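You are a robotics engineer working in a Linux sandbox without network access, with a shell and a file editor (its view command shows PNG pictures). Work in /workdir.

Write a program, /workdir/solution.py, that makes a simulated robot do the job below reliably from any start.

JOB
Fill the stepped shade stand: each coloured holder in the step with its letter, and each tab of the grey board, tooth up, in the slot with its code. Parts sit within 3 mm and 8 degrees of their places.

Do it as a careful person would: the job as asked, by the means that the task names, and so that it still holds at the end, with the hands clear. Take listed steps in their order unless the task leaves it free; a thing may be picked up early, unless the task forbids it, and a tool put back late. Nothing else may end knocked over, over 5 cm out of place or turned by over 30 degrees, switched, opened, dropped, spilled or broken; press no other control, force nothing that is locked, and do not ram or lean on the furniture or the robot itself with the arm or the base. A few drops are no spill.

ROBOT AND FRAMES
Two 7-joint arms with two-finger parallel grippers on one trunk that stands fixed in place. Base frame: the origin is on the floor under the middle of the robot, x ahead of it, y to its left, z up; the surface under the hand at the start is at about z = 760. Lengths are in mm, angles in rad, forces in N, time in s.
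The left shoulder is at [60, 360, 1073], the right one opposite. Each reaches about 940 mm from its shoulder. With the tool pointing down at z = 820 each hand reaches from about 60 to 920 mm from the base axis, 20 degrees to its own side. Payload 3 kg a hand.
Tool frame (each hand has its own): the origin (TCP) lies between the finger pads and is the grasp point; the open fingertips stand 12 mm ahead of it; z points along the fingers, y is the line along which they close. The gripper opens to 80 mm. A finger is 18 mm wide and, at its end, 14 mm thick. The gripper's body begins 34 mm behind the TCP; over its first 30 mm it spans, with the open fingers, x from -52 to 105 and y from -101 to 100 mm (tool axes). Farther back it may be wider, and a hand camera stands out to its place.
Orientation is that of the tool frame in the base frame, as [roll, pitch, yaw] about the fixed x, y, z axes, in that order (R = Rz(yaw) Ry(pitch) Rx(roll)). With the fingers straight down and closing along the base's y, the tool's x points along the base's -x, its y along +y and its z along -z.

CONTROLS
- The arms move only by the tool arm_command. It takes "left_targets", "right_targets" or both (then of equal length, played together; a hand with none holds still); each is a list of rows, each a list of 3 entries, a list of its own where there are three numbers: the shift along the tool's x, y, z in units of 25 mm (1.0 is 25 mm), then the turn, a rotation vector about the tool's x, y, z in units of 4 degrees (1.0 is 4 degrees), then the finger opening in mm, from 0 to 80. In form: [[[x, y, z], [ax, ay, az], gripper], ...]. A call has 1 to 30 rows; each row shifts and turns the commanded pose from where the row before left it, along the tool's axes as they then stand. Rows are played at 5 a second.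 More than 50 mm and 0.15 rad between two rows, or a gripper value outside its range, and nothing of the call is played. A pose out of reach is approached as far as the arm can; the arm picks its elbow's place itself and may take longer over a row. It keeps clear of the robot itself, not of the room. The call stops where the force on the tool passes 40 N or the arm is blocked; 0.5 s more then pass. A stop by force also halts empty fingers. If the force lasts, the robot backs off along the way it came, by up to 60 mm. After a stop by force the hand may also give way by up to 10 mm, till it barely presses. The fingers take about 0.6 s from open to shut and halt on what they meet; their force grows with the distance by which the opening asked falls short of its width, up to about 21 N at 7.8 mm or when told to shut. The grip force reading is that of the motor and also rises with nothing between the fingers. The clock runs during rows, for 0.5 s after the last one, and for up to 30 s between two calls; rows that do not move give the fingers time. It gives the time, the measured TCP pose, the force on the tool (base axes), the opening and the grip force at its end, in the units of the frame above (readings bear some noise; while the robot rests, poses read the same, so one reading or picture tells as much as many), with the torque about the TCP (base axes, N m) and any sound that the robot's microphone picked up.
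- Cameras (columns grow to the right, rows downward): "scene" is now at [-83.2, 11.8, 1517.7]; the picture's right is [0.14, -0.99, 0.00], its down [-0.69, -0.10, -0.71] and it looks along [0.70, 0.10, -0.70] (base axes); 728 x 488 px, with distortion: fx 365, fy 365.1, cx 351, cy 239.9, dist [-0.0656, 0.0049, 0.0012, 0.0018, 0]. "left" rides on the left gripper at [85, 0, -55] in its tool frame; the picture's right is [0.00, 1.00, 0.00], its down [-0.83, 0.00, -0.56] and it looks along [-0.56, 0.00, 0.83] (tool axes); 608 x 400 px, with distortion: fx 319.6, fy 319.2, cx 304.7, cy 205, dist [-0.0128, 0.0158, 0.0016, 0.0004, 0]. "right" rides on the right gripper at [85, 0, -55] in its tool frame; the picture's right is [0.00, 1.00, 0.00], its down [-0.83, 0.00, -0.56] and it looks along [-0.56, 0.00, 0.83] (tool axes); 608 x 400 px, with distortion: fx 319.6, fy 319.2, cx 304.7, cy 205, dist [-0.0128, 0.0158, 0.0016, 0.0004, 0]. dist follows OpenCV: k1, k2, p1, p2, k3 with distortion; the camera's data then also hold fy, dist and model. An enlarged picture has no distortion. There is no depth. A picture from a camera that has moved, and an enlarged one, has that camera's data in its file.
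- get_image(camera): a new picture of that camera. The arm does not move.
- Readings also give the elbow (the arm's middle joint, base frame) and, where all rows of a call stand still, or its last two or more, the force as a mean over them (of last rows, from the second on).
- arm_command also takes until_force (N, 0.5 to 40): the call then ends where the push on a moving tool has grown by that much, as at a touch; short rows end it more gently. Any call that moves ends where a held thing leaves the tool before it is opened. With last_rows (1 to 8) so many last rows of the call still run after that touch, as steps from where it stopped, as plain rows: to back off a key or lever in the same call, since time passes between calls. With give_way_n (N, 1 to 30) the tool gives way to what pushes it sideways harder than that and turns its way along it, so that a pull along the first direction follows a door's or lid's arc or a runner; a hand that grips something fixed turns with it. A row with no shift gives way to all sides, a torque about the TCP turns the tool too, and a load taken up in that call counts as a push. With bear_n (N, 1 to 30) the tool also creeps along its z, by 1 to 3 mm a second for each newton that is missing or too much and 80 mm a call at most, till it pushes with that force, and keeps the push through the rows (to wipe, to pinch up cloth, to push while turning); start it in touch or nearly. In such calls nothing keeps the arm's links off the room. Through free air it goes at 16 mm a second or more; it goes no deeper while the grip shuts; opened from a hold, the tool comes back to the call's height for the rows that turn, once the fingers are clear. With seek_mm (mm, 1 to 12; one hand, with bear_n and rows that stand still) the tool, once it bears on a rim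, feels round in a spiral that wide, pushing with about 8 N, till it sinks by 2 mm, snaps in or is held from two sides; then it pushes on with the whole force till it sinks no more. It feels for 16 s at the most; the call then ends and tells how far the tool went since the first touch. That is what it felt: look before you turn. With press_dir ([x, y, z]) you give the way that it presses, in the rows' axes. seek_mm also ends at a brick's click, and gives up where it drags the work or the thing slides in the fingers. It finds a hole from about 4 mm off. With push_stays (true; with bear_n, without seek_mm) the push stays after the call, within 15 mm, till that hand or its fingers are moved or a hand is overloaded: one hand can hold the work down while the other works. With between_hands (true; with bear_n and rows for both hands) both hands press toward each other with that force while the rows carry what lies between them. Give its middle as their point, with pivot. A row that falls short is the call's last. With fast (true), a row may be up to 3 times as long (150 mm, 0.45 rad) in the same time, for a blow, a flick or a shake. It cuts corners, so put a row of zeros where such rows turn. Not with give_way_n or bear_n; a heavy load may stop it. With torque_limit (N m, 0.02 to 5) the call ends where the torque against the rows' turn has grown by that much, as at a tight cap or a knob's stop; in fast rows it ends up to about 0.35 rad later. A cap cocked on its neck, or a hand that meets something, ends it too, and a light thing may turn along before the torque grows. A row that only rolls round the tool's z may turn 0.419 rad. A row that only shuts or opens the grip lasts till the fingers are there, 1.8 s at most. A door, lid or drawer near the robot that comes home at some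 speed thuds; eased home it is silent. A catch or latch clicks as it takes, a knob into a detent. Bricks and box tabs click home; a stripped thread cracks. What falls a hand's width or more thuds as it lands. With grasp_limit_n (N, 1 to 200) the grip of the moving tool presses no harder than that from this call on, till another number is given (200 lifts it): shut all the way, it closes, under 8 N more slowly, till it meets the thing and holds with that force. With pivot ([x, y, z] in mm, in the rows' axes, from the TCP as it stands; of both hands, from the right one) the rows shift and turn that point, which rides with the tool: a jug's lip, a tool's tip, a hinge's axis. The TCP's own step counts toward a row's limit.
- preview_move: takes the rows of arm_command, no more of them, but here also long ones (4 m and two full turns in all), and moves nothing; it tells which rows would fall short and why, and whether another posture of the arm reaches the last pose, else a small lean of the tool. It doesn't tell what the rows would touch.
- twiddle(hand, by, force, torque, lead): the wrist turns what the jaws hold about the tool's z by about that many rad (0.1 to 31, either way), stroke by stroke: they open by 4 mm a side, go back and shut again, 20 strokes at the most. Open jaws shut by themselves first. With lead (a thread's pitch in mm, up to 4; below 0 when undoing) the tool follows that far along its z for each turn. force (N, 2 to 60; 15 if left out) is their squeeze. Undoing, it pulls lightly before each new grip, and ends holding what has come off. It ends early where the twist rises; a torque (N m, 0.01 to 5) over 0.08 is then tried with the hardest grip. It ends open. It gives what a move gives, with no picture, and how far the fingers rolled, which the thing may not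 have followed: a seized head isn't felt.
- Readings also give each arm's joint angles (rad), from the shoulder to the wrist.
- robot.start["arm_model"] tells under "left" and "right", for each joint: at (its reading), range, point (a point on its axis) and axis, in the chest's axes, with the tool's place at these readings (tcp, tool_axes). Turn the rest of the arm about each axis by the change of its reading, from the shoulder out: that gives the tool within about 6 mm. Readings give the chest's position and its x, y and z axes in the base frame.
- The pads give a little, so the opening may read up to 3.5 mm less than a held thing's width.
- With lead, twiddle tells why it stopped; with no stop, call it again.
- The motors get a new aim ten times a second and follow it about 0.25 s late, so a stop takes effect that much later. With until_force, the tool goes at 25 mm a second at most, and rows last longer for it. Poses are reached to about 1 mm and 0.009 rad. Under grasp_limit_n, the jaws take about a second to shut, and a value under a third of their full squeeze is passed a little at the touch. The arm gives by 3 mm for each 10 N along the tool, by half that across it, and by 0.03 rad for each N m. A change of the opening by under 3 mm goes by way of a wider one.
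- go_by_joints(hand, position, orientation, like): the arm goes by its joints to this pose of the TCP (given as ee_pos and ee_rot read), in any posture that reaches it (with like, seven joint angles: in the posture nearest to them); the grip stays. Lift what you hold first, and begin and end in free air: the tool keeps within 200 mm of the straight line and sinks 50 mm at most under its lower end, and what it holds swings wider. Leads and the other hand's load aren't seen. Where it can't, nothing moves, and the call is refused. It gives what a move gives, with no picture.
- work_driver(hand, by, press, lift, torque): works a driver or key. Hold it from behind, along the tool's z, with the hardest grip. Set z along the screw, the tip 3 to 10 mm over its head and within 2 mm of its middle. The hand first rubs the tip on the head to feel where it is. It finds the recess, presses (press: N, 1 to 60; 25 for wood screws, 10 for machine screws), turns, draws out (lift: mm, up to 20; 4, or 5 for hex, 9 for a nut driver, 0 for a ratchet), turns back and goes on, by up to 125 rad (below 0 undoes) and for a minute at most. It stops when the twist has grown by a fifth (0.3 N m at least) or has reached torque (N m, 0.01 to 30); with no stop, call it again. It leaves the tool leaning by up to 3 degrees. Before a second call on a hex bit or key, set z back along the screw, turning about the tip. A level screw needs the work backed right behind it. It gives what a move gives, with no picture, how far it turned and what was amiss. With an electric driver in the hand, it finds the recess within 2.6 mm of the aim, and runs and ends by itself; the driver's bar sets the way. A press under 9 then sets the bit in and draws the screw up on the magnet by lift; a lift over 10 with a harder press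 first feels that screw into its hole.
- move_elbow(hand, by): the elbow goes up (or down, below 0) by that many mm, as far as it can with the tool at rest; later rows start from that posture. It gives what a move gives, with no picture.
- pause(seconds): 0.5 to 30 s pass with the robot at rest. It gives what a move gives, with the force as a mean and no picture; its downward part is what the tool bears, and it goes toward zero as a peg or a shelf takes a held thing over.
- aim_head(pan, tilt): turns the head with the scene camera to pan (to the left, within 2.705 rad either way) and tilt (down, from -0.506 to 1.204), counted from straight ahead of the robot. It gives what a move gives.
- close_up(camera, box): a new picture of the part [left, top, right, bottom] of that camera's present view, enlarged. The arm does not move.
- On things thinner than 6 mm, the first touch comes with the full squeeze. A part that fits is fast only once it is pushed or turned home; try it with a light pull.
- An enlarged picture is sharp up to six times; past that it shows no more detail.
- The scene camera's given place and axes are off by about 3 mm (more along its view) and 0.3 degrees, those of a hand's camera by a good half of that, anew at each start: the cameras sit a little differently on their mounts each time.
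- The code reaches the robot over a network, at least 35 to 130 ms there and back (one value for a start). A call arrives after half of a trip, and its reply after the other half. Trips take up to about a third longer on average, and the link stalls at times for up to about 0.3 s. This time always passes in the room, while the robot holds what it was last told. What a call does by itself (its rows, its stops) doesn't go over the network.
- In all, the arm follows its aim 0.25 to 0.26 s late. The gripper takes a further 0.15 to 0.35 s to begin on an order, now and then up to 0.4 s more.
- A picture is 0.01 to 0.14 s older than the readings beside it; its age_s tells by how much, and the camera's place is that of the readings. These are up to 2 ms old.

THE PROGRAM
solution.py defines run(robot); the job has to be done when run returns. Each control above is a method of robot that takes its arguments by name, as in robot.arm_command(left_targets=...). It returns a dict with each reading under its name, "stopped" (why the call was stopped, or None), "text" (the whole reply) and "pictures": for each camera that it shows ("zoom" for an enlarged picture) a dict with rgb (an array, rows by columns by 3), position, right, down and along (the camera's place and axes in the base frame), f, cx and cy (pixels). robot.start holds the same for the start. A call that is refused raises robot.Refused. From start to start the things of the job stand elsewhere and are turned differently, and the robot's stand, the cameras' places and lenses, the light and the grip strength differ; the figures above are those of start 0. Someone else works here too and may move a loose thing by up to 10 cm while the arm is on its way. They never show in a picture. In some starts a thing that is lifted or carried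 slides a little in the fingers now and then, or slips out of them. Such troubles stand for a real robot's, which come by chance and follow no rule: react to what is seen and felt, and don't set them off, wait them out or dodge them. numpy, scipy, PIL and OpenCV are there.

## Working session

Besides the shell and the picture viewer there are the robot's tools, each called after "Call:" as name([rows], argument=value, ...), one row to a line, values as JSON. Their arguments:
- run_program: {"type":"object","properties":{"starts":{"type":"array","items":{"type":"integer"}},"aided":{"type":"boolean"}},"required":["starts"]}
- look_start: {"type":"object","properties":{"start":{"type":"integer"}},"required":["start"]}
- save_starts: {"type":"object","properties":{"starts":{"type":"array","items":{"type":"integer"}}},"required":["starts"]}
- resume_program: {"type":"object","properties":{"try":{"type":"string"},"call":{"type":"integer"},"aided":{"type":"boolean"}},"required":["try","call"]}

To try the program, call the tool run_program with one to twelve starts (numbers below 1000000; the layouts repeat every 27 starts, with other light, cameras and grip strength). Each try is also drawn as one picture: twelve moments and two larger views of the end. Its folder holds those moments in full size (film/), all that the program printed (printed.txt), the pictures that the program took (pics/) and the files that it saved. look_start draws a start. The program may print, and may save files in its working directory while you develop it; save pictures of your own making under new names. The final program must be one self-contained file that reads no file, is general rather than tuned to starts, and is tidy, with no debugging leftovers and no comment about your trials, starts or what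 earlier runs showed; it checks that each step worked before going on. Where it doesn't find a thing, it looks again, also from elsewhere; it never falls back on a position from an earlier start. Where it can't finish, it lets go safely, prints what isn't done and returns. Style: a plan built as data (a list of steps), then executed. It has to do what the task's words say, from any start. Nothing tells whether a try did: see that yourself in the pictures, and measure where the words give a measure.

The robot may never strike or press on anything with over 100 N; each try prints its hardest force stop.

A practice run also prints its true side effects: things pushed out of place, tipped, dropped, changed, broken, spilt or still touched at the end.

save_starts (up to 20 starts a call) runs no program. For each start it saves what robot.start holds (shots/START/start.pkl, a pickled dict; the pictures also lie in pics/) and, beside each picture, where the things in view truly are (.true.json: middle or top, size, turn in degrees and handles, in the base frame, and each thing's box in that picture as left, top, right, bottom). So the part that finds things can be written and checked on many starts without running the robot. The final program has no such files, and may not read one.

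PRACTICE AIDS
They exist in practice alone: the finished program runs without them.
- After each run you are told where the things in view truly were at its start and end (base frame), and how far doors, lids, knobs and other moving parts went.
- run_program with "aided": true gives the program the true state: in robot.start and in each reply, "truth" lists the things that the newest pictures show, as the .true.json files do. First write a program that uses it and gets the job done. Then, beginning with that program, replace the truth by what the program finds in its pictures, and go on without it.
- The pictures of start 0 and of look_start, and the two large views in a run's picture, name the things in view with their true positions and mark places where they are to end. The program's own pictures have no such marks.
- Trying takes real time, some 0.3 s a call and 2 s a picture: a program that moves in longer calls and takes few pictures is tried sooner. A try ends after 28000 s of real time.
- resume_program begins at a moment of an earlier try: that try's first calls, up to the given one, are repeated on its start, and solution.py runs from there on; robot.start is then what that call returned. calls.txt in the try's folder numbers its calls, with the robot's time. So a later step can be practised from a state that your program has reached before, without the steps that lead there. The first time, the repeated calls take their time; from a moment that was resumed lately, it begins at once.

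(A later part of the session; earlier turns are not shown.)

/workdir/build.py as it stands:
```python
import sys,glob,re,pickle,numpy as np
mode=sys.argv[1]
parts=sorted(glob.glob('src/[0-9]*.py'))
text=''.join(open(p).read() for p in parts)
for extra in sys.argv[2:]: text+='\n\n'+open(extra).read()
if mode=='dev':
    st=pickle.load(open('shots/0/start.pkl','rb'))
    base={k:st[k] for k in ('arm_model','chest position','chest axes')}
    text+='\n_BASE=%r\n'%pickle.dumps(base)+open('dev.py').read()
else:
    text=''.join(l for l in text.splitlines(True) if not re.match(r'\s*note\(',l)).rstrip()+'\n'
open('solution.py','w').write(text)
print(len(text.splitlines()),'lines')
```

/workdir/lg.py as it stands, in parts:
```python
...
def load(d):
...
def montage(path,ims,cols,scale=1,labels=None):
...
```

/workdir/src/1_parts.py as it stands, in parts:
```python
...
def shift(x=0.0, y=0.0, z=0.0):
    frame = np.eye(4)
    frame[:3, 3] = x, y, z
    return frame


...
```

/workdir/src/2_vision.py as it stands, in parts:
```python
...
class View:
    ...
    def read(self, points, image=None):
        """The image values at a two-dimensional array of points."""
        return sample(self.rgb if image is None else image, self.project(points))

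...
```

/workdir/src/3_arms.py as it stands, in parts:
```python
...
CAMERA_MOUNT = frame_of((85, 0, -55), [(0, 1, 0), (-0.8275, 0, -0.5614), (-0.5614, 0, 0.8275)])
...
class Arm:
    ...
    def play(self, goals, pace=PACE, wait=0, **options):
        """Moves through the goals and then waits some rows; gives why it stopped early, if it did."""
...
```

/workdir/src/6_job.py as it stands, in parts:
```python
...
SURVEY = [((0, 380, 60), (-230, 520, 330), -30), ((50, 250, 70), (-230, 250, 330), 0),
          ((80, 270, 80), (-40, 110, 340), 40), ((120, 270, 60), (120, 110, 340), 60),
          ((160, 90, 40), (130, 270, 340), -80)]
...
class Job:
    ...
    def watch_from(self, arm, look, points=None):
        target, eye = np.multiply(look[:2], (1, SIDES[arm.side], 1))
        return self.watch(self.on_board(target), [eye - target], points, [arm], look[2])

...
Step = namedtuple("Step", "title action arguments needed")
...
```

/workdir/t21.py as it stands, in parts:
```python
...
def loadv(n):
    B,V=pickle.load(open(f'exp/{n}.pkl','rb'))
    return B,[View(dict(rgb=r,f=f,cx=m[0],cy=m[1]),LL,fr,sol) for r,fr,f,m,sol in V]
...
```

```bash
cd /workdir && cat src/6_job.py
```

```text
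# ---------------------------------------------------------------------------- the job

HOVER = 45.0

# Looks in the board's frame, for the left arm and mirrored for the right: (target, eye, tool yaw).
SURVEY = [((0, 380, 60), (-230, 520, 330), -30), ((50, 250, 70), (-230, 250, 330), 0),
          ((80, 270, 80), (-40, 110, 340), 40), ((120, 270, 60), (120, 110, 340), 60),
          ((160, 90, 40), (130, 270, 340), -80)]
CALIBRATION = [((32, 0, 22), (150, 30, 230), -165), ((32, 0, 22), (32, 10, 260), -100),
               ((32, 0, 22), (10, 120, 230), -80), ((32, 0, 22), (-90, 0, 230), 0)]


class Job:
    """What is known of the desk, and the steps that get the job done."""

    def __init__(self, robot):
        self.robot = robot
        self.arms = [Arm(robot, side) for side in SIDES]
        self.scene_lens = Lens(robot.start["pictures"]["scene"])
        self.scene_camera = camera_frame(robot.start["pictures"]["scene"])
        self.board, self.stand = Thing("the board", BOARD), Thing("the stand", STAND)
        self.holders = {letter: Holder(letter) for letter in LETTERS}
        self.tabs = {code: Tab(code) for code in CODES}
        self.sockets = [Berth(self.board, shift(x, y), SOCKET_DEPTH) for x, y in SOCKETS]
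        self.homes = {tab: Berth(self.holders[code[0]], shift(SLOT_X, SLOT_Y[code[1]], HOLDER_HEIGHT - SLOT_DEPTH), SLOT_DEPTH)
                      for code, tab in self.tabs.items()}
        self.chart = self.ground = None
        self.busy_arm = self.held = self.grip = None
        self.survey_views = []

    # ------------------------------------------------------------------------ what is where

    def on_board(self, points):
        return place(self.board.frame, points)

    def parts(self):
        return [*self.holders.values(), *self.tabs.values()]

    def solids(self, without=None):
        return [(thing.frame, thing.shape.boxes) for thing in [self.board, self.stand, *self.parts()]
                if thing.frame is not None and thing is not without]

    def terrain(self, without=None):
        return Terrain(self.chart, self.ground, self.board.frame, self.solids(without))

    @staticmethod
    def frame_in(berth):
        return berth.carrier.frame @ berth.local

    def sits_in(self, part, berth):
        return (part.frame is not None and berth.carrier.frame is not None
                and np.less(part.offset_from(self.frame_in(berth)), part.tolerance).all())

    def at_home(self, part):
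        return part in self.homes and self.sits_in(part, self.homes[part])

    def relocate(self, thing, frame):
        """Notes a thing's new frame; the parts that sit in it have gone along."""
        for part in self.parts():
            berths = [self.homes[part]] + (self.sockets if isinstance(part, Tab) else [])
            if any(berth.carrier is thing and self.sits_in(part, berth) for berth in berths):
                self.relocate(part, frame @ inv(thing.frame) @ part.frame)
        thing.frame = frame

    def stops_for(self, part):
        """Free places where the part can be put down, to be taken up again in another way."""
        if isinstance(part, Tab):
            return [socket for socket in self.sockets
                    if not any(self.sits_in(tab, socket) for tab in self.tabs.values())]
        rests = [(12, np.eye(4)), (50, turn("x", 90)), (50, turn("x", -90))]
        frames = [shift(-52 if y else -70, y, height) @ turn("z", yaw) @ rest @ shift(*-HOLDER.centre)
                  for y in (0, -135, 135) for yaw in range(0, 360, 45) for height, rest in rests]
        terrain = self.terrain(part)
        return [Berth(self.board, frame, 0.0) for frame in frames
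                if terrain.room(place(self.board.frame @ frame, HOLDER.skin), 6) > -1
                and place(frame, HOLDER.corners)[:, 0].min() > -BOARD_HALF[0] - 4]

    # ------------------------------------------------------------------------ moving about

    @staticmethod
    def parking_place(arm):
        side = SIDES[arm.side]
        return shift(385, 450 * side, 940) @ turn("z", -45 * side) @ DOWN

    def travel(self, arm, goal, opening=None):
        """Takes an arm through free air to the goal; the other arm makes way first."""
        if self.busy_arm not in (None, arm):
            self.park()
        self.busy_arm = arm
        arm.raise_elbow()
        opening = arm.width if opening is None else opening
        carried = np.vstack([both_fingers(FINGER_SKIN, width) for width in (arm.width, opening)])
        if self.held:
            carried = np.vstack([carried, place(inv(self.grip.frame), self.held.shape.skin)])
        terrain = self.terrain(self.held)
        routes = [terrain.route(arm.model, [arm.aim, goal], carried)]
        for x, y in [(-60, 60)] if self.held else [(-190, 140), (-60, 60)]:
            if min(cost for _, cost in routes) > 90:
                hub = self.on_board((x, y * SIDES[arm.side], 0))
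                hub[2] = max(DESK_Z + 130, min(arm.aim[2, 3], goal[2, 3]))
                turning = [shift(*hub - frame[:3, 3]) @ frame for frame in (arm.aim, goal)]
                routes.append(terrain.route(arm.model, [arm.aim, *turning, goal], carried))
                note("detour", np.array([cost for _, cost in routes]))
        if not self.held:
            arm.opening = opening
        arm.move(min(routes, key=lambda route: route[1] + 2 * len(route[0]))[0], wait=1)

    def park(self):
        if self.busy_arm:
            self.travel(self.busy_arm, self.parking_place(self.busy_arm))
            self.busy_arm = None

    # ------------------------------------------------------------------------ looking

    def overview(self, points=None):
        """A picture from the head, enlarged around the points if any are given."""
        self.park()
        reply = self.robot.close_up(camera="scene", box=self.scene_lens.box_around(self.scene_camera, points))
        picture = reply["pictures"]["zoom"]
        return View(picture, self.scene_lens, camera_frame(picture))

    def desk_overview(self):
        return self.overview(self.on_board(corners_of(block(200, 400, 0, 200, 50))))

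    def watch(self, target, offsets, points=None, arms=None, yaw=-45, subject=None):
        """A picture of the target from a hand's camera, taken from about one of the offsets."""
        terrain = self.terrain(subject)
        choices = []
        for arm, offset in itertools.product(arms or self.arms, offsets):
            offset = self.board.frame[:3, :3] @ offset
            cost, tool = terrain.viewpoint(arm.model, target, offset, yaw * SIDES[arm.side])
            choices.append((cost + 3 * (arm is not self.busy_arm), arm, tool))
        cost, arm, tool = min(choices, key=lambda choice: choice[0])
        if tool is None:
            raise Trouble("no hand can get to look there")
        note("watch", arm.side, target, cost, tool[:3, 3], heading(tool[:, 1]) - 90, np.degrees(np.arccos(-tool[2, 2])))
        self.travel(arm, tool, opening=80.0)
        return arm.look(points)

    def watch_from(self, arm, look, points=None):
        target, eye = np.multiply(look[:2], (1, SIDES[arm.side], 1))
        return self.watch(self.on_board(target), [eye - target], points, [arm], look[2])

    def for_seeing(self, thing, view):
        """The view, told which other things may hide the thing."""
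        view = copy.copy(view)
        view.solids = view.solids + self.solids(thing)
        return view

    def check_carrier(self, thing, view, reach=3.0):
        """Brings the frame of the board, the stand or a seated holder up to date."""
        fit = refit_level(thing.shape, thing.frame, self.for_seeing(thing, view), reach)
        note("carrier", thing, fit.support, thing.middle(fit.frame) - thing.middle(), heading((inv(thing.frame) @ fit.frame)[:, 0]))
        if fit.support < 0.55:
            raise Trouble(f"{thing} is not where it was")
        self.relocate(thing, fit.frame)

    def inspect(self, part):
        """Has a close look at a part where it is thought to be, and finds it anew if it is not there."""
        if part.frame is not None:
            view = self.watch(part.middle(), part.viewing_offsets, part.surroundings(), subject=part)
            if isinstance(part, Holder) and self.at_home(part):
                self.check_carrier(self.stand, view, reach=6)
            part.sighting = self.for_seeing(part, view)
            fit = part.refit(part.frame, part.sighting)
            note("inspect", part, fit.support, part.middle(fit.frame) - part.middle(), np.degrees(rotation_of(inv(part.frame) @ fit.frame)))
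            part.frame = fit.frame if fit.support > part.least_support else None
            if isinstance(part, Holder) and self.at_home(part):
                part.frame = self.frame_in(self.homes[part])
                self.check_carrier(part, view)
        if part.frame is None:
            self.search_holder(part) if isinstance(part, Holder) else self.search_tab(part)

    def search_views(self):
        """Ever new sets of pictures of the desk, first from the head and then from the hands."""
        yield [self.desk_overview()]
        for arm in self.arms:
            yield [self.watch_from(arm, look) for look in SURVEY[1:]]

    def search_holder(self, holder, first_views=()):
        chart = Chart(self.on_board((50, 0, 0)), 220, 460, 3.0)
        tried = []
        for views in itertools.chain(first_views, self.search_views()):
            for merit, x, y, yaw in guess_holder(holder.code, views, chart):
                spot = np.array([x, y, DESK_Z + 18])
                note("guess", holder, merit, spot)
                if any(norm(spot - other) < 25 for other in tried):
                    continue
                tried.append(spot)
                try:
                    view = self.watch(spot, [(-60, 0, 190)], spot + corners_of(block(65, 65, 0, 0)))
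                except Trouble:
                    continue
                holder.sighting = self.for_seeing(holder, view)
                for _, x, y, yaw in guess_holder(holder.code, [view], Chart(spot, 130, 130, 3.0))[:1]:
                    fit = fit_holder(holder.code, x, y, yaw, DESK_Z + 3, holder.sighting)
                    note("search", holder, fit.support, holder.middle(fit.frame), np.degrees(rotation_of(fit.frame)))
                    if fit.support > holder.least_support:
                        holder.frame = fit.frame
                        return
        raise Trouble(f"{holder} is nowhere to be seen")

    def search_tab(self, tab):
        raise Trouble(f"{tab} is nowhere to be seen")

    # ------------------------------------------------------------------------ handling

    def legs_home(self, part):
        """The cheapest series of (arm, grip, berth) that takes the part to its place."""
        terrain = self.terrain(part)
        frames, _, taking, leaving, dislike = map(np.array, zip(*part.grips))
        dislike = 6 + np.concatenate([dislike + 0.5 * (arm is not self.busy_arm) for arm in self.arms])

        def strains(frame, openings):
            return np.concatenate([terrain.strain(arm.model, frame @ frames, openings) for arm in self.arms])

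        berths = [self.homes[part]]
        departures = [strains(part.levelled(), taking) + dislike]
        arrivals = [strains(raised(self.frame_in(berths[0]), part.drop), leaving)]
        if np.isinf(departures[0]).all() or np.isinf(arrivals[0]).all():
            raise Trouble(f"no hand has room to take {part} or to put it in")
        if np.isinf(departures[0] + arrivals[0]).all():
            berths = self.stops_for(part) + berths
            at_stops = [strains(self.frame_in(stop), taking) for stop in berths[:-1]]
            departures, arrivals = departures + [strain + dislike for strain in at_stops], at_stops + arrivals
        costs = np.array(departures)[:, None] + np.array(arrivals)[None]
        chain = cheapest_chain(np.pad(costs.min(2), ((0, 1), (1, 0)), constant_values=np.inf))
        if chain is None:
            raise Trouble(f"{part} cannot be brought to its place from where it lies")
        choices = [divmod(costs[a, b - 1].argmin(), len(frames)) for a, b in zip(chain, chain[1:])]
        return [(self.arms[arm], part.grips[grip], berths[b - 1]) for (arm, grip), b in zip(choices, chain[1:])]

    def check_hold(self, arm):
        if not -0.5 - 0.3 * min(self.grip.width, 10) < arm.width - self.grip.width < 1.5:
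            raise Trouble(f"{self.held} is not properly between the fingers")

    def pick(self, arm, part, grip):
        self.travel(arm, raised(part.levelled() @ grip.frame, HOVER), grip.taking)
        view = self.for_seeing(part, arm.look(part.surroundings()))
        fit = part.refit(part.frame, view, reach=3)
        note("hover", part, fit.support, part.middle(fit.frame) - part.middle(), np.degrees(rotation_of(inv(part.frame) @ fit.frame)))
        if fit.support < 0.5 or np.greater(part.offset_from(fit.frame), (5, 9)).any():
            self.inspect(part)
            raise Trouble(f"{part} has moved")
        if isinstance(part, Holder):
            fit = fit_shape(HOLDER, fit.frame, [view, part.sighting], HOLDER_DOUBT)
            note("both", part, fit.support, part.middle(fit.frame), np.degrees(rotation_of(fit.frame)))
            part.frame = fit.frame
        tool = part.levelled() @ grip.frame
        arm.move([tool @ inv(arm.pose) @ arm.aim], pace=5, until_force=6)
        arm.settle(tool, (0, 0, 0))
        arm.set_fingers(0.0)
        x, _, z = place(inv(tool), arm.pose[:3, 3])
        self.held, self.grip = part, grip._replace(frame=grip.frame @ shift(x, 0, z))
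        note("gripped", part, arm.width, x, z, arm.force)
        self.check_hold(arm)
        arm.move([raised(arm.aim, height) for height in (4, 9, 16, 28, HOVER)])
        self.check_hold(arm)

    def put(self, arm, berth):
        part = self.held
        self.travel(arm, raised(self.frame_in(berth) @ self.grip.frame, berth.depth + 10))
        self.check_hold(arm)
        part.frame = arm.pose @ inv(self.grip.frame)
        view = arm.look(np.vstack([part.surroundings(), part.surroundings(raised(part.frame, -30))]))
        fit = part.refit_held(part.frame, self.for_seeing(part, view))
        note("held", part, arm.width, fit.support, part.middle(fit.frame) - part.middle(), np.degrees(rotation_of(inv(part.frame) @ fit.frame)))
        if fit.support > 0.5:
            part.frame = fit.frame
            self.grip = self.grip._replace(frame=inv(fit.frame) @ arm.pose)
        if berth.depth:
            self.check_carrier(berth.carrier, view)
        goal = self.frame_in(berth) @ self.grip.frame
        fingers = place(goal, both_fingers(FINGER_SKIN, self.grip.leaving))
        drop = max(part.drop if berth.depth else 1.0, 2.0 - self.terrain(part).room(fingers, 1))
        above = max(berth.depth, drop) + 2.5
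        arm.settle(raised(goal, above), inv(self.grip.frame)[:3, 3])
        note("settled", drop, (arm.pose @ inv(self.grip.frame) - raised(self.frame_in(berth), above))[:3, 3])
        stopped = arm.play([raised(arm.aim, drop - (arm.pose - goal)[2, 3])], pace=2.5, until_force=4)
        note("entered", bool(stopped), (arm.pose @ inv(self.grip.frame) - self.frame_in(berth))[:3, 3], arm.force, arm.width)
        if stopped and (arm.pose - goal)[2, 3] > max(drop + 1, berth.depth - 1.5):
            arm.move([raised(arm.aim, 8)])
            raise Trouble(f"{part} does not go in")
        self.let_go(arm)
        part.frame = self.frame_in(berth)

    def let_go(self, arm):
        part, self.held = self.held, None
        part.frame = arm.pose @ inv(self.grip.frame)
        arm.set_fingers(self.grip.leaving)
        arm.move([raised(arm.aim, height) for height in (5, 12, 25, HOVER)])

    def recover(self):
        """Frees the hand after a step went wrong."""
        arm = self.busy_arm
        if self.held:
            part = self.held
            self.let_go(arm)
            part.frame = None

    # ------------------------------------------------------------------------ the steps

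    def clear_view(self):
        """Takes both arms to the side, keeping their height until they are off the desk."""
        for arm in self.arms:
            goal = self.parking_place(arm)
            arm.move([raised(goal, max(0.0, arm.pose[2, 3] - goal[2, 3])), goal])

    def find_board(self):
        for guess in guess_board(self.overview()):
            view = self.overview(place(guess, 1.3 * BOARD_WITH_STAND.corners))
            fit = fit_board(guess, view)
            if fit.support > 0.5:
                self.board.frame = self.stand.frame = fit.frame
                self.scene_lens.white = board_white(view, fit.frame)
                self.chart = Chart(self.on_board((60, 0, 0)), 400, 620, 1.0)
                over_desk = place(inv(fit.frame), self.chart.at(DESK_Z))[..., 0] > -BOARD_HALF[0] - 30
                self.ground = np.float32(DESK_Z + over_desk * (TALLEST - 10))
                return
        raise Trouble("the stand is not in view")

    def map_desk(self):
        from_afar = self.board.frame
        views = [self.desk_overview()] + [self.watch_from(arm, look) for arm in self.arms for look in SURVEY]
        fit = max((refit_board(from_afar, view) for view in views[3::5]), key=lambda fit: fit.support)
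        note("near", fit.support, (fit.frame - from_afar)[:3, 3])
        if fit.support > 0.5:
            self.board.frame = self.stand.frame = fit.frame
            self.scene_lens.seat = inv(views[0].given) @ fit.frame @ inv(from_afar) @ views[0].frame
        chart = Chart(self.chart.xy.mean((0, 1)), 396, 618, 6.0)
        heights = clutter_heights(chart, views, self.board.frame)
        x, y, _ = np.moveaxis(place(inv(self.board.frame), chart.at(DESK_Z)), -1, 0)
        heights[(heights < 55) | (x < -BOARD_HALF[0]) | ((x < BOARD_HALF[0]) & (abs(y) < BOARD_HALF[1]))] = 0
        self.ground = np.float32(DESK_Z + chart.value(heights, self.chart.xy, 0))
        self.survey_views = views
        note("map", np.save("heights.npy", heights))

    def calibrate_cameras(self):
        stand = self.on_board(corners_of(block(62, 120, 20, 20, 32)))
        views = [self.watch_from(arm, look, stand) for arm in self.arms[::-1] for look in CALIBRATION]
        board = self.board.frame = self.stand.frame = calibrate(self.board.frame, views)
        for view in views:
            view.lens.white = board_white(view, board)
        letters = step_letters(views[-1], board, views[-1].lens.white)
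        if letters is None:
            raise Trouble("the letters of the steps are not clear")
        for letter, (x, z) in zip(letters, STEPS):
            self.homes[self.holders[letter]] = Berth(self.stand, shift(x, 0, z), POCKET_DEPTH)
        note("board", board[:3, 3], heading(board[:, 0]), letters)

    def read_tabs(self):
        frames, matches = np.array([self.frame_in(socket) for socket in self.sockets]), []
        for group in np.split(frames, 2):
            points = place_all(group, corners_of(block(8, 10, 0, TAB_LENGTH))).reshape(-1, 3)
            view = self.watch(points.mean(0), [(-150, 0, 160), (150, 0, 160)], points)
            matches += [code_matches(frame, view, view.lens.white) for frame in group]
        matches = np.array(matches)
        sockets, codes = linear_sum_assignment(-matches)
        note("codes", [CODES[k] for k in codes], matches[sockets, codes], (matches.argmax(1) == codes).all())
        if matches[sockets, codes].min() < 0.4:
            raise Trouble("the codes of the tabs are not clear")
        for frame, code in zip(frames, codes):
            self.tabs[CODES[code]].frame = frame

    def find_holder(self, letter):
        self.search_holder(self.holders[letter], [self.survey_views])

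    def install(self, part):
        if part.frame is None:
            self.inspect(part)
        for _ in range(4):
            if self.at_home(part):
                return
            legs = self.legs_home(part)
            arm, grip, berth = legs[0]
            note("leg", part, len(legs), arm.side, grip.frame[:3, 3], grip.frame[:3, 2], grip.width, berth.local[:3, 3])
            self.pick(arm, part, grip)
            self.put(arm, berth)
            self.inspect(part)
        raise Trouble(f"{part} does not stay in its place")

    def seat_holder(self, letter):
        self.install(self.holders[letter])

    def urgency(self, tab):
        """Tabs that are held by their edges go first, while the slots beside theirs are empty."""
        try:
            legs = self.legs_home(tab) if tab.frame is not None else []
        except Trouble:
            legs = []
        return (-len(legs), legs[-1][1].width, legs[0][0] is self.busy_arm) if legs else (-np.inf,)

    def insert_tab(self, letter):
        """Puts one more tab into the holder."""
        if not self.at_home(self.holders[letter]):
            raise Trouble(f"holder {letter} is not in its step")
        waiting = [tab for code, tab in self.tabs.items() if code[0] == letter and not self.at_home(tab)]
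        if waiting:
            self.install(max(waiting, key=self.urgency))


Step = namedtuple("Step", "title action arguments needed")

PLAN = [
    Step("clear the view", Job.clear_view, (), True),
    Step("find the stand", Job.find_board, (), True),
    Step("map the desk", Job.map_desk, (), True),
    Step("calibrate the hand cameras", Job.calibrate_cameras, (), True),
    Step("read the tabs", Job.read_tabs, (), True),
    *[Step(f"find holder {letter}", Job.find_holder, (letter,), False) for letter in LETTERS],
    *[Step(f"seat holder {letter}", Job.seat_holder, (letter,), False) for letter in LETTERS],
    *[Step(f"put a tab into holder {letter}", Job.insert_tab, (letter,), False) for letter in LETTERS for _ in SLOT_Y],
    Step("clear the hands", Job.park, (), False),
]
ATTEMPTS = 3


def attempt(job, step):
    for _ in range(ATTEMPTS):
        try:
            step.action(job, *step.arguments)
            return True
        except (Trouble, job.robot.Refused) as trouble:
            print(f"{step.title}: {trouble}")
            note("TROUBLE", step.title, trouble)
            job.recover()
    return False


def run(robot):
    job = Job(robot)
    for step in PLAN:
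        note("STEP", step.title)
        if not attempt(job, step) and step.needed:
            break
    undone = [part.name for part in job.parts() if not job.at_home(part)]
    print("Not in place: " + ", ".join(undone) if undone else "All holders and tabs are in their places.")
```

View /workdir/start0/pics/000_scene.png

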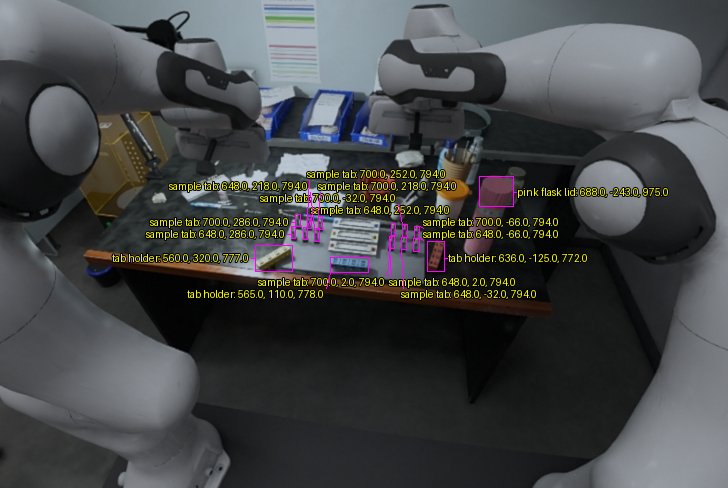

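```bash
cd /workdir && cat lg.py off.py fake.py t20.py t21.py hm.py; ls runs exp shots | head -80
```

```text
import pickle,cv2,numpy as np,glob,sys
def load(d):
    out=[]
    f=open(d+'/log.pkl','rb')
    while True:
        try: n,kw,r=pickle.load(f)
        except (EOFError,pickle.UnpicklingError): break
        if r.get('pictures'):
            r['pictures']={k:dict(p,rgb=cv2.imdecode(p['rgb'],1)) for k,p in r['pictures'].items()}
        out.append((n,kw,r))
    return out
def montage(path,ims,cols,scale=1,labels=None):
    W,H=int(608*scale),int(400*scale)
    t=[]
    for i,im in enumerate(ims):
        im=np.ascontiguousarray(np.clip(im,0,255).astype(np.uint8))
        if im.ndim==2: im=np.dstack([im]*3)
        k=min(W/im.shape[1],H/im.shape[0]);im=cv2.resize(im,None,fx=k,fy=k,interpolation=cv2.INTER_AREA)
        c=np.zeros((H,W,3),np.uint8);c[:im.shape[0],:im.shape[1]]=im[:H,:W]
        cv2.putText(c,str(labels[i] if labels else i),(3,14),0,.5,(255,255,0),1);t.append(c)
    while len(t)%cols: t.append(t[0]*0)
    cv2.imwrite(path,np.vstack([np.hstack(t[i:i+cols]) for i in range(0,len(t),cols)])[:,:,::-1])
if __name__=='__main__':
    # lg.py rundir cols scale [call numbers or a:b]
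    L=load(sys.argv[1]);sel=[]
    for a in sys.argv[4:]:
        sel+=list(range(*map(int,a.split(':')))) if ':' in a else [int(a)]
    idx=[i for i,(n,kw,r) in enumerate(L) if n in('close_up','get_image') and (not sel or i in sel)]
    montage('v/a.png',[list(L[i][2]['pictures'].values())[0]['rgb'] for i in idx],int(sys.argv[2]),float(sys.argv[3]),idx)
import pickle,json,time,glob,lg,sys
exec(''.join(open(p).read() for p in sorted(glob.glob('src/[0-9]*.py'))))
def note(*a): pass
np.set_printoptions(suppress=True,precision=2,linewidth=170)
def views_of(d):
    L=lg.load(d);st=L[0][2]
    lens={k:Lens(st['pictures'][k]) for k in ('scene','left','right')}
    V={k:[] for k in lens};last=st;A={}
    for i,(n,kw,r) in enumerate(L):
        if 'left_ee_pos' in r: last=r
        if n=='close_up' and 'pictures' in r:
            k=kw['camera'];sol=[];P=None
            if k!='scene':
                P=shift(*last[k+'_ee_pos']);P[:3,:3]=Rotation.from_euler('xyz',last[k+'_ee_rot']).as_matrix();sol=[(P,gripper_boxes(last[k+'_gripper_width'])[len(HAND_BOXES):])]
            v=View(r['pictures']['zoom'],lens[k],camera_frame(r['pictures']['zoom']) if P is None else P@CAMERA_MOUNT,sol);v.tool=P;v.call=i;v.truth=r.get('truth');V[k].append(v);A[i]=v
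    V['all']=A
    return st,lens,V
def true_board(st):
    tabs=np.array([t['centre'] for t in st['truth'] if t['name']=='sample tab']);c=(tabs.min(0)+tabs.max(0))/2-[34,0,28]
    return shift(c[0],c[1],766)
def overlay(v,*pairs,k=2):
    im=cv2.resize(v.rgb,None,fx=k,fy=k,interpolation=cv2.INTER_CUBIC).clip(0,255).astype(np.uint8)
    for (shape,frame),col in zip(pairs,[(0,255,0),(255,0,255),(0,255,255)]*9):
        _,px,_=v.edge_points(shape,frame)
        for p in px: cv2.circle(im,tuple(int(round(x)) for x in (p+.5)*k-.5),1,col,-1)
    return im
# kinematic stand-in for planner tests
exec(open('off.py').read())
import os
def note(*a):
    if VERB: print('    ',' '.join(str(np.round(np.asarray(x,float),1).tolist()) if isinstance(x,(np.ndarray,float,np.floating)) else str(x) for x in a))
VERB=False
class FR:
    Refused=KeyError
def truth(s):
    T={}
    for c in ('scene','left','right'):
        for t in json.load(open(f'shots/{s}/pics/000_{c}.true.json'))['things']: T[(t['name'],str(t.get('centre')))]=t
    return list(T.values())
def make(s,hm=None):
    r=FR();r.start=pickle.load(open(f'shots/{s}/start.pkl','rb'));T=truth(s)
    j=Job(r);B=j.board.frame=j.stand.frame=true_board({'truth':T});j.chart=Chart(place(B,(60,0,0)),400,620,1.0)
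    x,y,_=np.moveaxis(place(inv(B),j.chart.at(760)),-1,0);g=np.zeros(x.shape,np.float32)
    for cx,cy,rr,h in [(48,-353,41,245),(156,-271,52,140),(167,-122,26,66),(147,-155,24,100),(171,-163,9,115),(258,-41,60,70)]: g[np.hypot(x-cx,y-cy)<rr]=h
    if hm: g=np.float32(Chart(j.chart.xy.mean((0,1)),396,618,6.).value(np.load(hm),j.chart.xy,0))
    j.ground=g+760
    for l,(x,z) in zip('ABC',STEPS): j.homes[j.holders[l]]=Berth(j.stand,shift(x,0,z),6.)
    for c,f in zip('C3 A1 B4 B2 C4 A2 A3 C2 B1 C1 A4 B3'.split(),j.sockets): j.tabs[c].frame=j.frame_in(f)
    j.H=[t for t in T if t['name']=='tab holder']
    return j
def show(legs):
    o=''
    for a,g,b in legs:
        ln=np.degrees(np.arcsin(g.frame[1,2] if g.width!=9.6 else g.frame[0,2]));o+=(a.side[0] if g.width!=9.6 else a.side[0].upper())+(f'{ln:+.0f}' if abs(ln)>1 else '')+(f'@{g.frame[1,3]:.0f}' if abs(g.frame[1,3])>1 else '')
    return o
if __name__=='__main__':
  for s in map(int,sys.argv[1:]):
    j=make(s,os.environ.get('HM'));t=time.time()
    H=sorted(j.H,key=lambda h:h['centre'][1]);H=[H[0],H[2],H[1]]
    out=[]
    for flip in (0,180):
      for l,h in zip('ABC',H): j.holders[l].frame=shift(*h['centre'])@turn('z',h['yaw']+90+flip)@turn('y',h['tilt'] if h['tilt']>30 else 0)@shift(0,0,-12)
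      def do(p):
        try: legs=j.legs_home(p);o=show(legs);j.busy_arm=legs[-1][0]
        except Trouble as e: o='FAIL'
        p.frame=j.frame_in(j.homes[p]);out.append(p.code+':'+o)
      for p in j.holders.values(): do(p)
      out.append('|')
    for l in 'ABC':
        for _ in range(4): do(max([t for c,t in j.tabs.items() if c[0]==l and not j.at_home(t)],key=j.urgency))
    print(s,j.board.frame[:2,3],' '.join(out),round(time.time()-t),flush=True)
exec(open('off.py').read())
def prep(d):
    st,lens,V=views_of(d);T=true_board(st)
    A=[v for i,v in sorted(V['all'].items()) if v.tool is not None]
    sc=V['scene'][2];far=fit_board(T@shift(2,2,0),V['scene'][1]).frame
    B=calibrate(T,A[10:18])
    sc.lens.seat=inv(sc.given)@B@inv(far)@sc.frame
    return B,[sc]+A[:10]
if __name__=='__main__':
    for d in sys.argv[1:]:
        B,views=prep(d)
        for v in views: v.truth=None
        pickle.dump((B,[(v.rgb.astype(np.uint8),v.frame,v.focal,v.middle,v.solids) for v in views]),open('exp/'+d.split('/')[-1]+'.pkl','wb'))
exec(open('off.py').read())
class LL: seat=np.eye(4)
def loadv(n):
    B,V=pickle.load(open(f'exp/{n}.pkl','rb'))
    return B,[View(dict(rgb=r,f=f,cx=m[0],cy=m[1]),LL,fr,sol) for r,fr,f,m,sol in V]
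def draw(H,chart,B,k=1.1):
    u,v=np.meshgrid(np.arange(608),np.arange(400))
    pts=place(B,np.dstack([(300-v/k),(130-u/k),0*u]));h=chart.value(H,pts,0)
    im=cv2.applyColorMap(np.uint8(np.clip(h*1.6,0,255)),cv2.COLORMAP_TURBO)[:,:,::-1].copy();im[h==0]=0
    px=lambda x,y:(int((130-y)*k),int((300-x)*k))
    cv2.rectangle(im,px(-100,-205),px(100,205),(255,255,255));cv2.circle(im,px(48,-353),int(37*k),(255,255,255));cv2.circle(im,px(156,-271),int(47*k),(255,255,255))
    for p in [(141,-170),(148,-155),(171,-166),(167,-122)]: cv2.circle(im,px(*p),2,(255,255,255),-1)
    for x,y in SOCKETS: cv2.circle(im,px(x,y),2,(255,255,255))
    return im
if __name__=='__main__':
    exec(open('hull.py').read())
    ims=[]
    for n in sys.argv[1:]:
        B,views=loadv(n);t=time.time()
        chart=Chart(place(B,(80,0,0)),180,440,3.0)
        H=clutter_heights(chart,views,B);print(time.time()-t)
        ims.append(draw(H,chart,B))
    lg.montage('v/a.png',ims,2,1.0,sys.argv[1:])
import sys,glob,numpy as np,cv2,lg
def draw(H):
    H=H[20:-15,25:-25]
    im=cv2.applyColorMap(np.uint8(np.clip(H,0,255)),cv2.COLORMAP_TURBO)[:,:,::-1].copy();im[H==0]=0
    im=cv2.resize(im,None,fx=4,fy=4,interpolation=cv2.INTER_NEAREST)
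    def px(x,y): return (int(((y+618)/6-25)*4+2),int(((x-60+396)/6-20)*4+2))
    cv2.rectangle(im,px(-100,-205),px(100,205),(255,255,255));cv2.circle(im,px(48,-353),25,(255,255,255))
    for x in (8,60):
        for y in (108,142,176): cv2.circle(im,px(x,y),2,(255,255,255));cv2.circle(im,px(x,-y),2,(255,255,255))
    return im[::-1,::-1]
if __name__=='__main__':
    lg.montage('v/a.png',[draw(np.load(d+'/heights.npy')) for d in sys.argv[1:]],2,1.0,sys.argv[1:])
exp:
013_start0.pkl
013_start12.pkl
013_start21.pkl
013_start3.pkl
e1.py
e2.py
hull.py

runs:
002_start1
004_start0
005_start0
006_start0
007_start0
008_start0
009_start0
010_start0
011_start1
011_start15
011_start18
011_start5
011_start6
011_start7
011_start8
011_start9
012_start0
012_start2
012_start25
012_start8
013_start0
013_start12
013_start21
013_start3

shots:
0
1
10
11
12
13
14
15
16
17
18
19
2
20
21
22
23
24
25
26
27
28
29
3
4
5
54
6
7
8
81
9
```

```bash
cd /workdir && ls runs/013*/ | head -40; python3 - <<'E'
import json,glob
f=glob.glob('shots/0/pics/*scene.true.json')+glob.glob('shots/0/*scene*.true.json')
print(f)
d=json.load(open(f[0]))
for t in (d if isinstance(d,list) else d.get('things',d)): print(str(t)[:220])
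E
```

```text
runs/013_start0/:
calls.txt
film
film.png
heights.npy
log.pkl
notes.txt
pics
printed.txt
solution.py

runs/013_start12/:
calls.txt
film
film.png
heights.npy
log.pkl
notes.txt
pics
printed.txt
solution.py

runs/013_start21/:
calls.txt
film
film.png
heights.npy
log.pkl
notes.txt
pics
printed.txt
solution.py

runs/013_start3/:
calls.txt
film
film.png
heights.npy
log.pkl
notes.txt
['shots/0/pics/000_scene.true.json']
{'name': 'sample tab', 'centre': [648.0, 252.0, 794.0], 'size': [10.0, 7.0, 57.0], 'yaw': -90.0, 'tilt': 0, 'foot_top_z': [766.0, 823.0], 'box': [303, 227, 307, 239]}
{'name': 'sample tab', 'centre': [700.0, 286.0, 794.0], 'size': [10.0, 7.0, 57.0], 'yaw': -90.0, 'tilt': 0, 'foot_top_z': [766.0, 823.0], 'box': [295, 214, 300, 226]}
{'name': 'sample tab', 'centre': [648.0, 2.0, 794.0], 'size': [10.0, 7.0, 57.0], 'yaw': -90.0, 'tilt': 0, 'foot_top_z': [766.0, 823.0], 'box': [389, 236, 394, 248]}
{'name': 'sample tab', 'centre': [700.0, -32.0, 794.0], 'size': [10.0, 7.0, 57.0], 'yaw': -90.0, 'tilt': 0, 'foot_top_z': [766.0, 823.0], 'box': [402, 224, 407, 237]}
{'name': 'tab holder', 'centre': [636.0, -125.0, 772.0], 'size': [100.0, 24.0, 24.0], 'yaw': -14.0, 'tilt': 0, 'foot_top_z': [760.0, 784.0], 'box': [427, 241, 444, 271]}
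{'name': 'sample tab', 'centre': [648.0, -66.0, 794.0], 'size': [10.0, 7.0, 57.0], 'yaw': -90.0, 'tilt': 0, 'foot_top_z': [766.0, 823.0], 'box': [413, 238, 419, 251]}
{'name': 'sample tab', 'centre': [700.0, 218.0, 794.0], 'size': [10.0, 7.0, 57.0], 'yaw': -90.0, 'tilt': 0, 'foot_top_z': [766.0, 823.0], 'box': [318, 216, 322, 229]}
{'name': 'sample tab', 'centre': [700.0, -66.0, 794.0], 'size': [10.0, 7.0, 57.0], 'yaw': -90.0, 'tilt': 0, 'foot_top_z': [766.0, 823.0], 'box': [414, 226, 419, 238]}
{'name': 'sample tab', 'centre': [648.0, 286.0, 794.0], 'size': [10.0, 7.0, 57.0], 'yaw': -90.0, 'tilt': 0, 'foot_top_z': [766.0, 823.0], 'box': [291, 226, 295, 238]}
{'name': 'tab holder', 'centre': [560.0, 320.0, 777.0], 'size': [100.0, 24.0, 24.0], 'yaw': 135.0, 'tilt': 8, 'foot_top_z': [759.0, 795.0], 'box': [255, 245, 292, 271]}
{'name': 'sample tab', 'centre': [700.0, 2.0, 794.0], 'size': [10.0, 7.0, 57.0], 'yaw': -90.0, 'tilt': 0, 'foot_top_z': [766.0, 823.0], 'box': [391, 223, 395, 235]}
{'name': 'sample tab', 'centre': [648.0, -32.0, 794.0], 'size': [10.0, 7.0, 57.0], 'yaw': -90.0, 'tilt': 0, 'foot_top_z': [766.0, 823.0], 'box': [401, 237, 406, 249]}
{'name': 'sample tab', 'centre': [648.0, 218.0, 794.0], 'size': [10.0, 7.0, 57.0], 'yaw': -90.0, 'tilt': 0, 'foot_top_z': [766.0, 823.0], 'box': [314, 228, 319, 241]}
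{'name': 'sample tab', 'centre': [700.0, 252.0, 794.0], 'size': [10.0, 7.0, 57.0], 'yaw': -90.0, 'tilt': 0, 'foot_top_z': [766.0, 823.0], 'box': [307, 215, 311, 228]}
{'name': 'tab holder', 'centre': [565.0, 110.0, 778.0], 'size': [100.0, 24.0, 24.0], 'yaw': -90.0, 'tilt': 0, 'foot_top_z': [766.0, 790.0], 'box': [330, 257, 368, 272]}
{'name': 'pink flask lid', 'centre': [688.0, -243.0, 975.0], 'size': [73.0, 73.0, 40.0], 'yaw': -90.0, 'tilt': 0, 'foot_top_z': [955.0, 995.0], 'box': [479, 176, 513, 206]}
```

```bash
cd /workdir && export OMP_NUM_THREADS=1 && python3 - <<'E'
exec(open('t21.py').read().split("if __name__")[0])
B,views=loadv('013_start0')
lg.montage('v/a.png',[v.rgb for v in views[5:11]],2,1.0)
E
```

```text
(no output)
```

View /workdir/v/a.png

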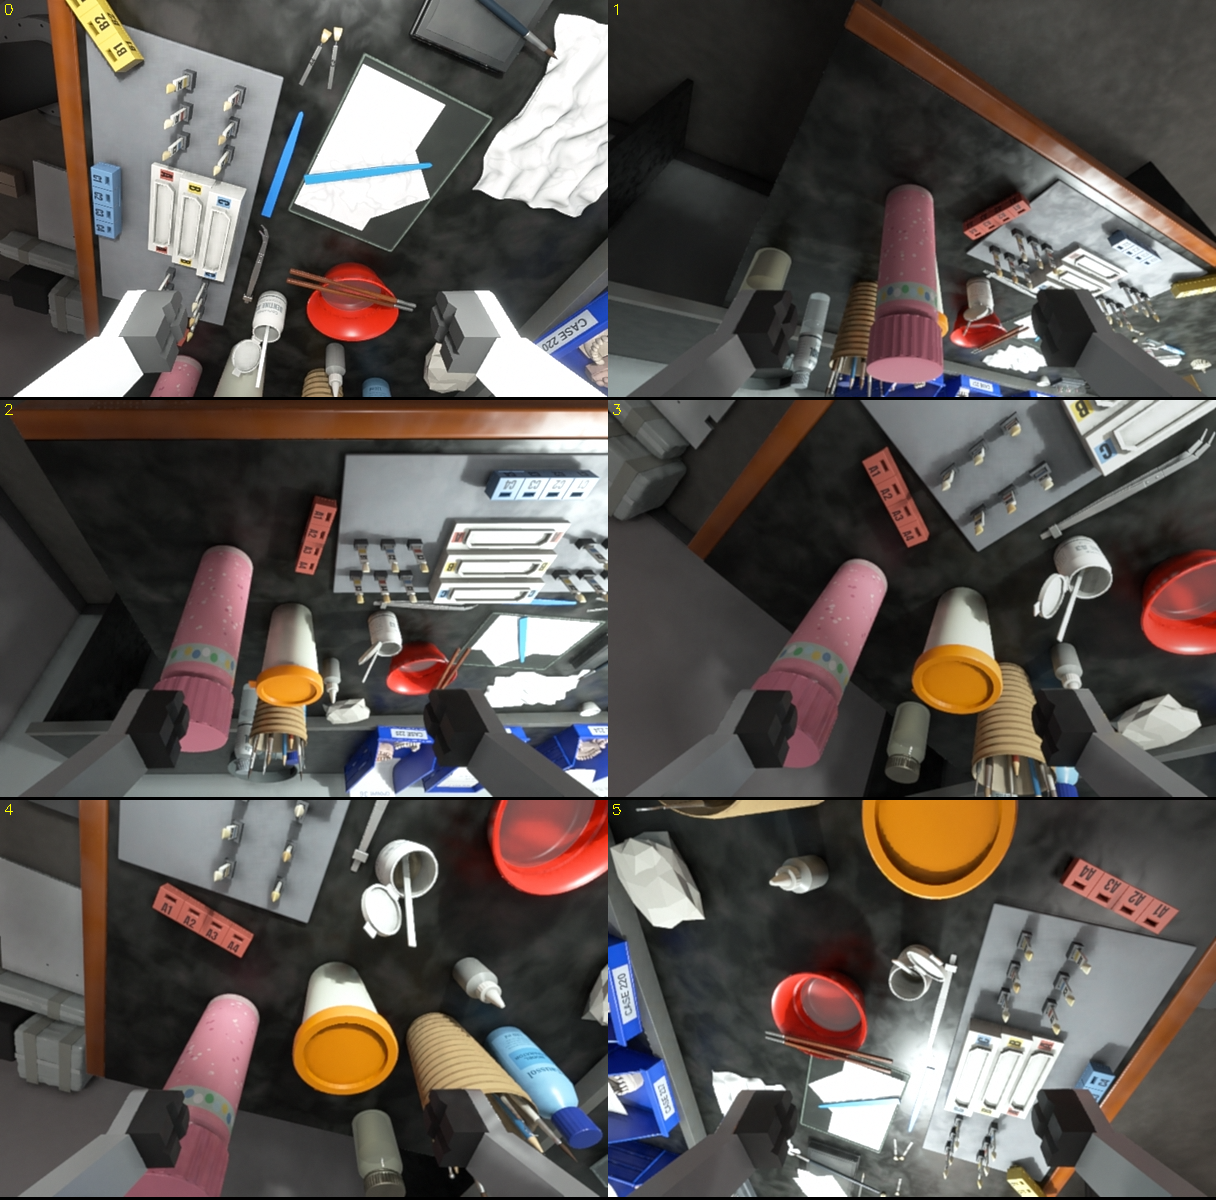

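```bash
cd /workdir && cat > exp/e3.py <<'E'
def stereo_sets(job):
    for arm in job.arms:
        for look in SURVEY:
            job.watch_from(arm, look)
            middle = arm.aim
            for offset in ((30, 0), (0, 30), (-30, 0), (0, -30)):
                step = (middle @ CAMERA_MOUNT)[:3, :2] @ offset
                step[2] = max(step[2], -5)
                arm.play([shift(*step) @ middle], wait=1)
                arm.look()
            arm.play([middle])
PLAN = PLAN[:2] + [Step("stereo", stereo_sets, (), True), PLAN[3], PLAN[-1]]
E
python3 build.py dev exp/e3.py
```

```text
1696 lines
```

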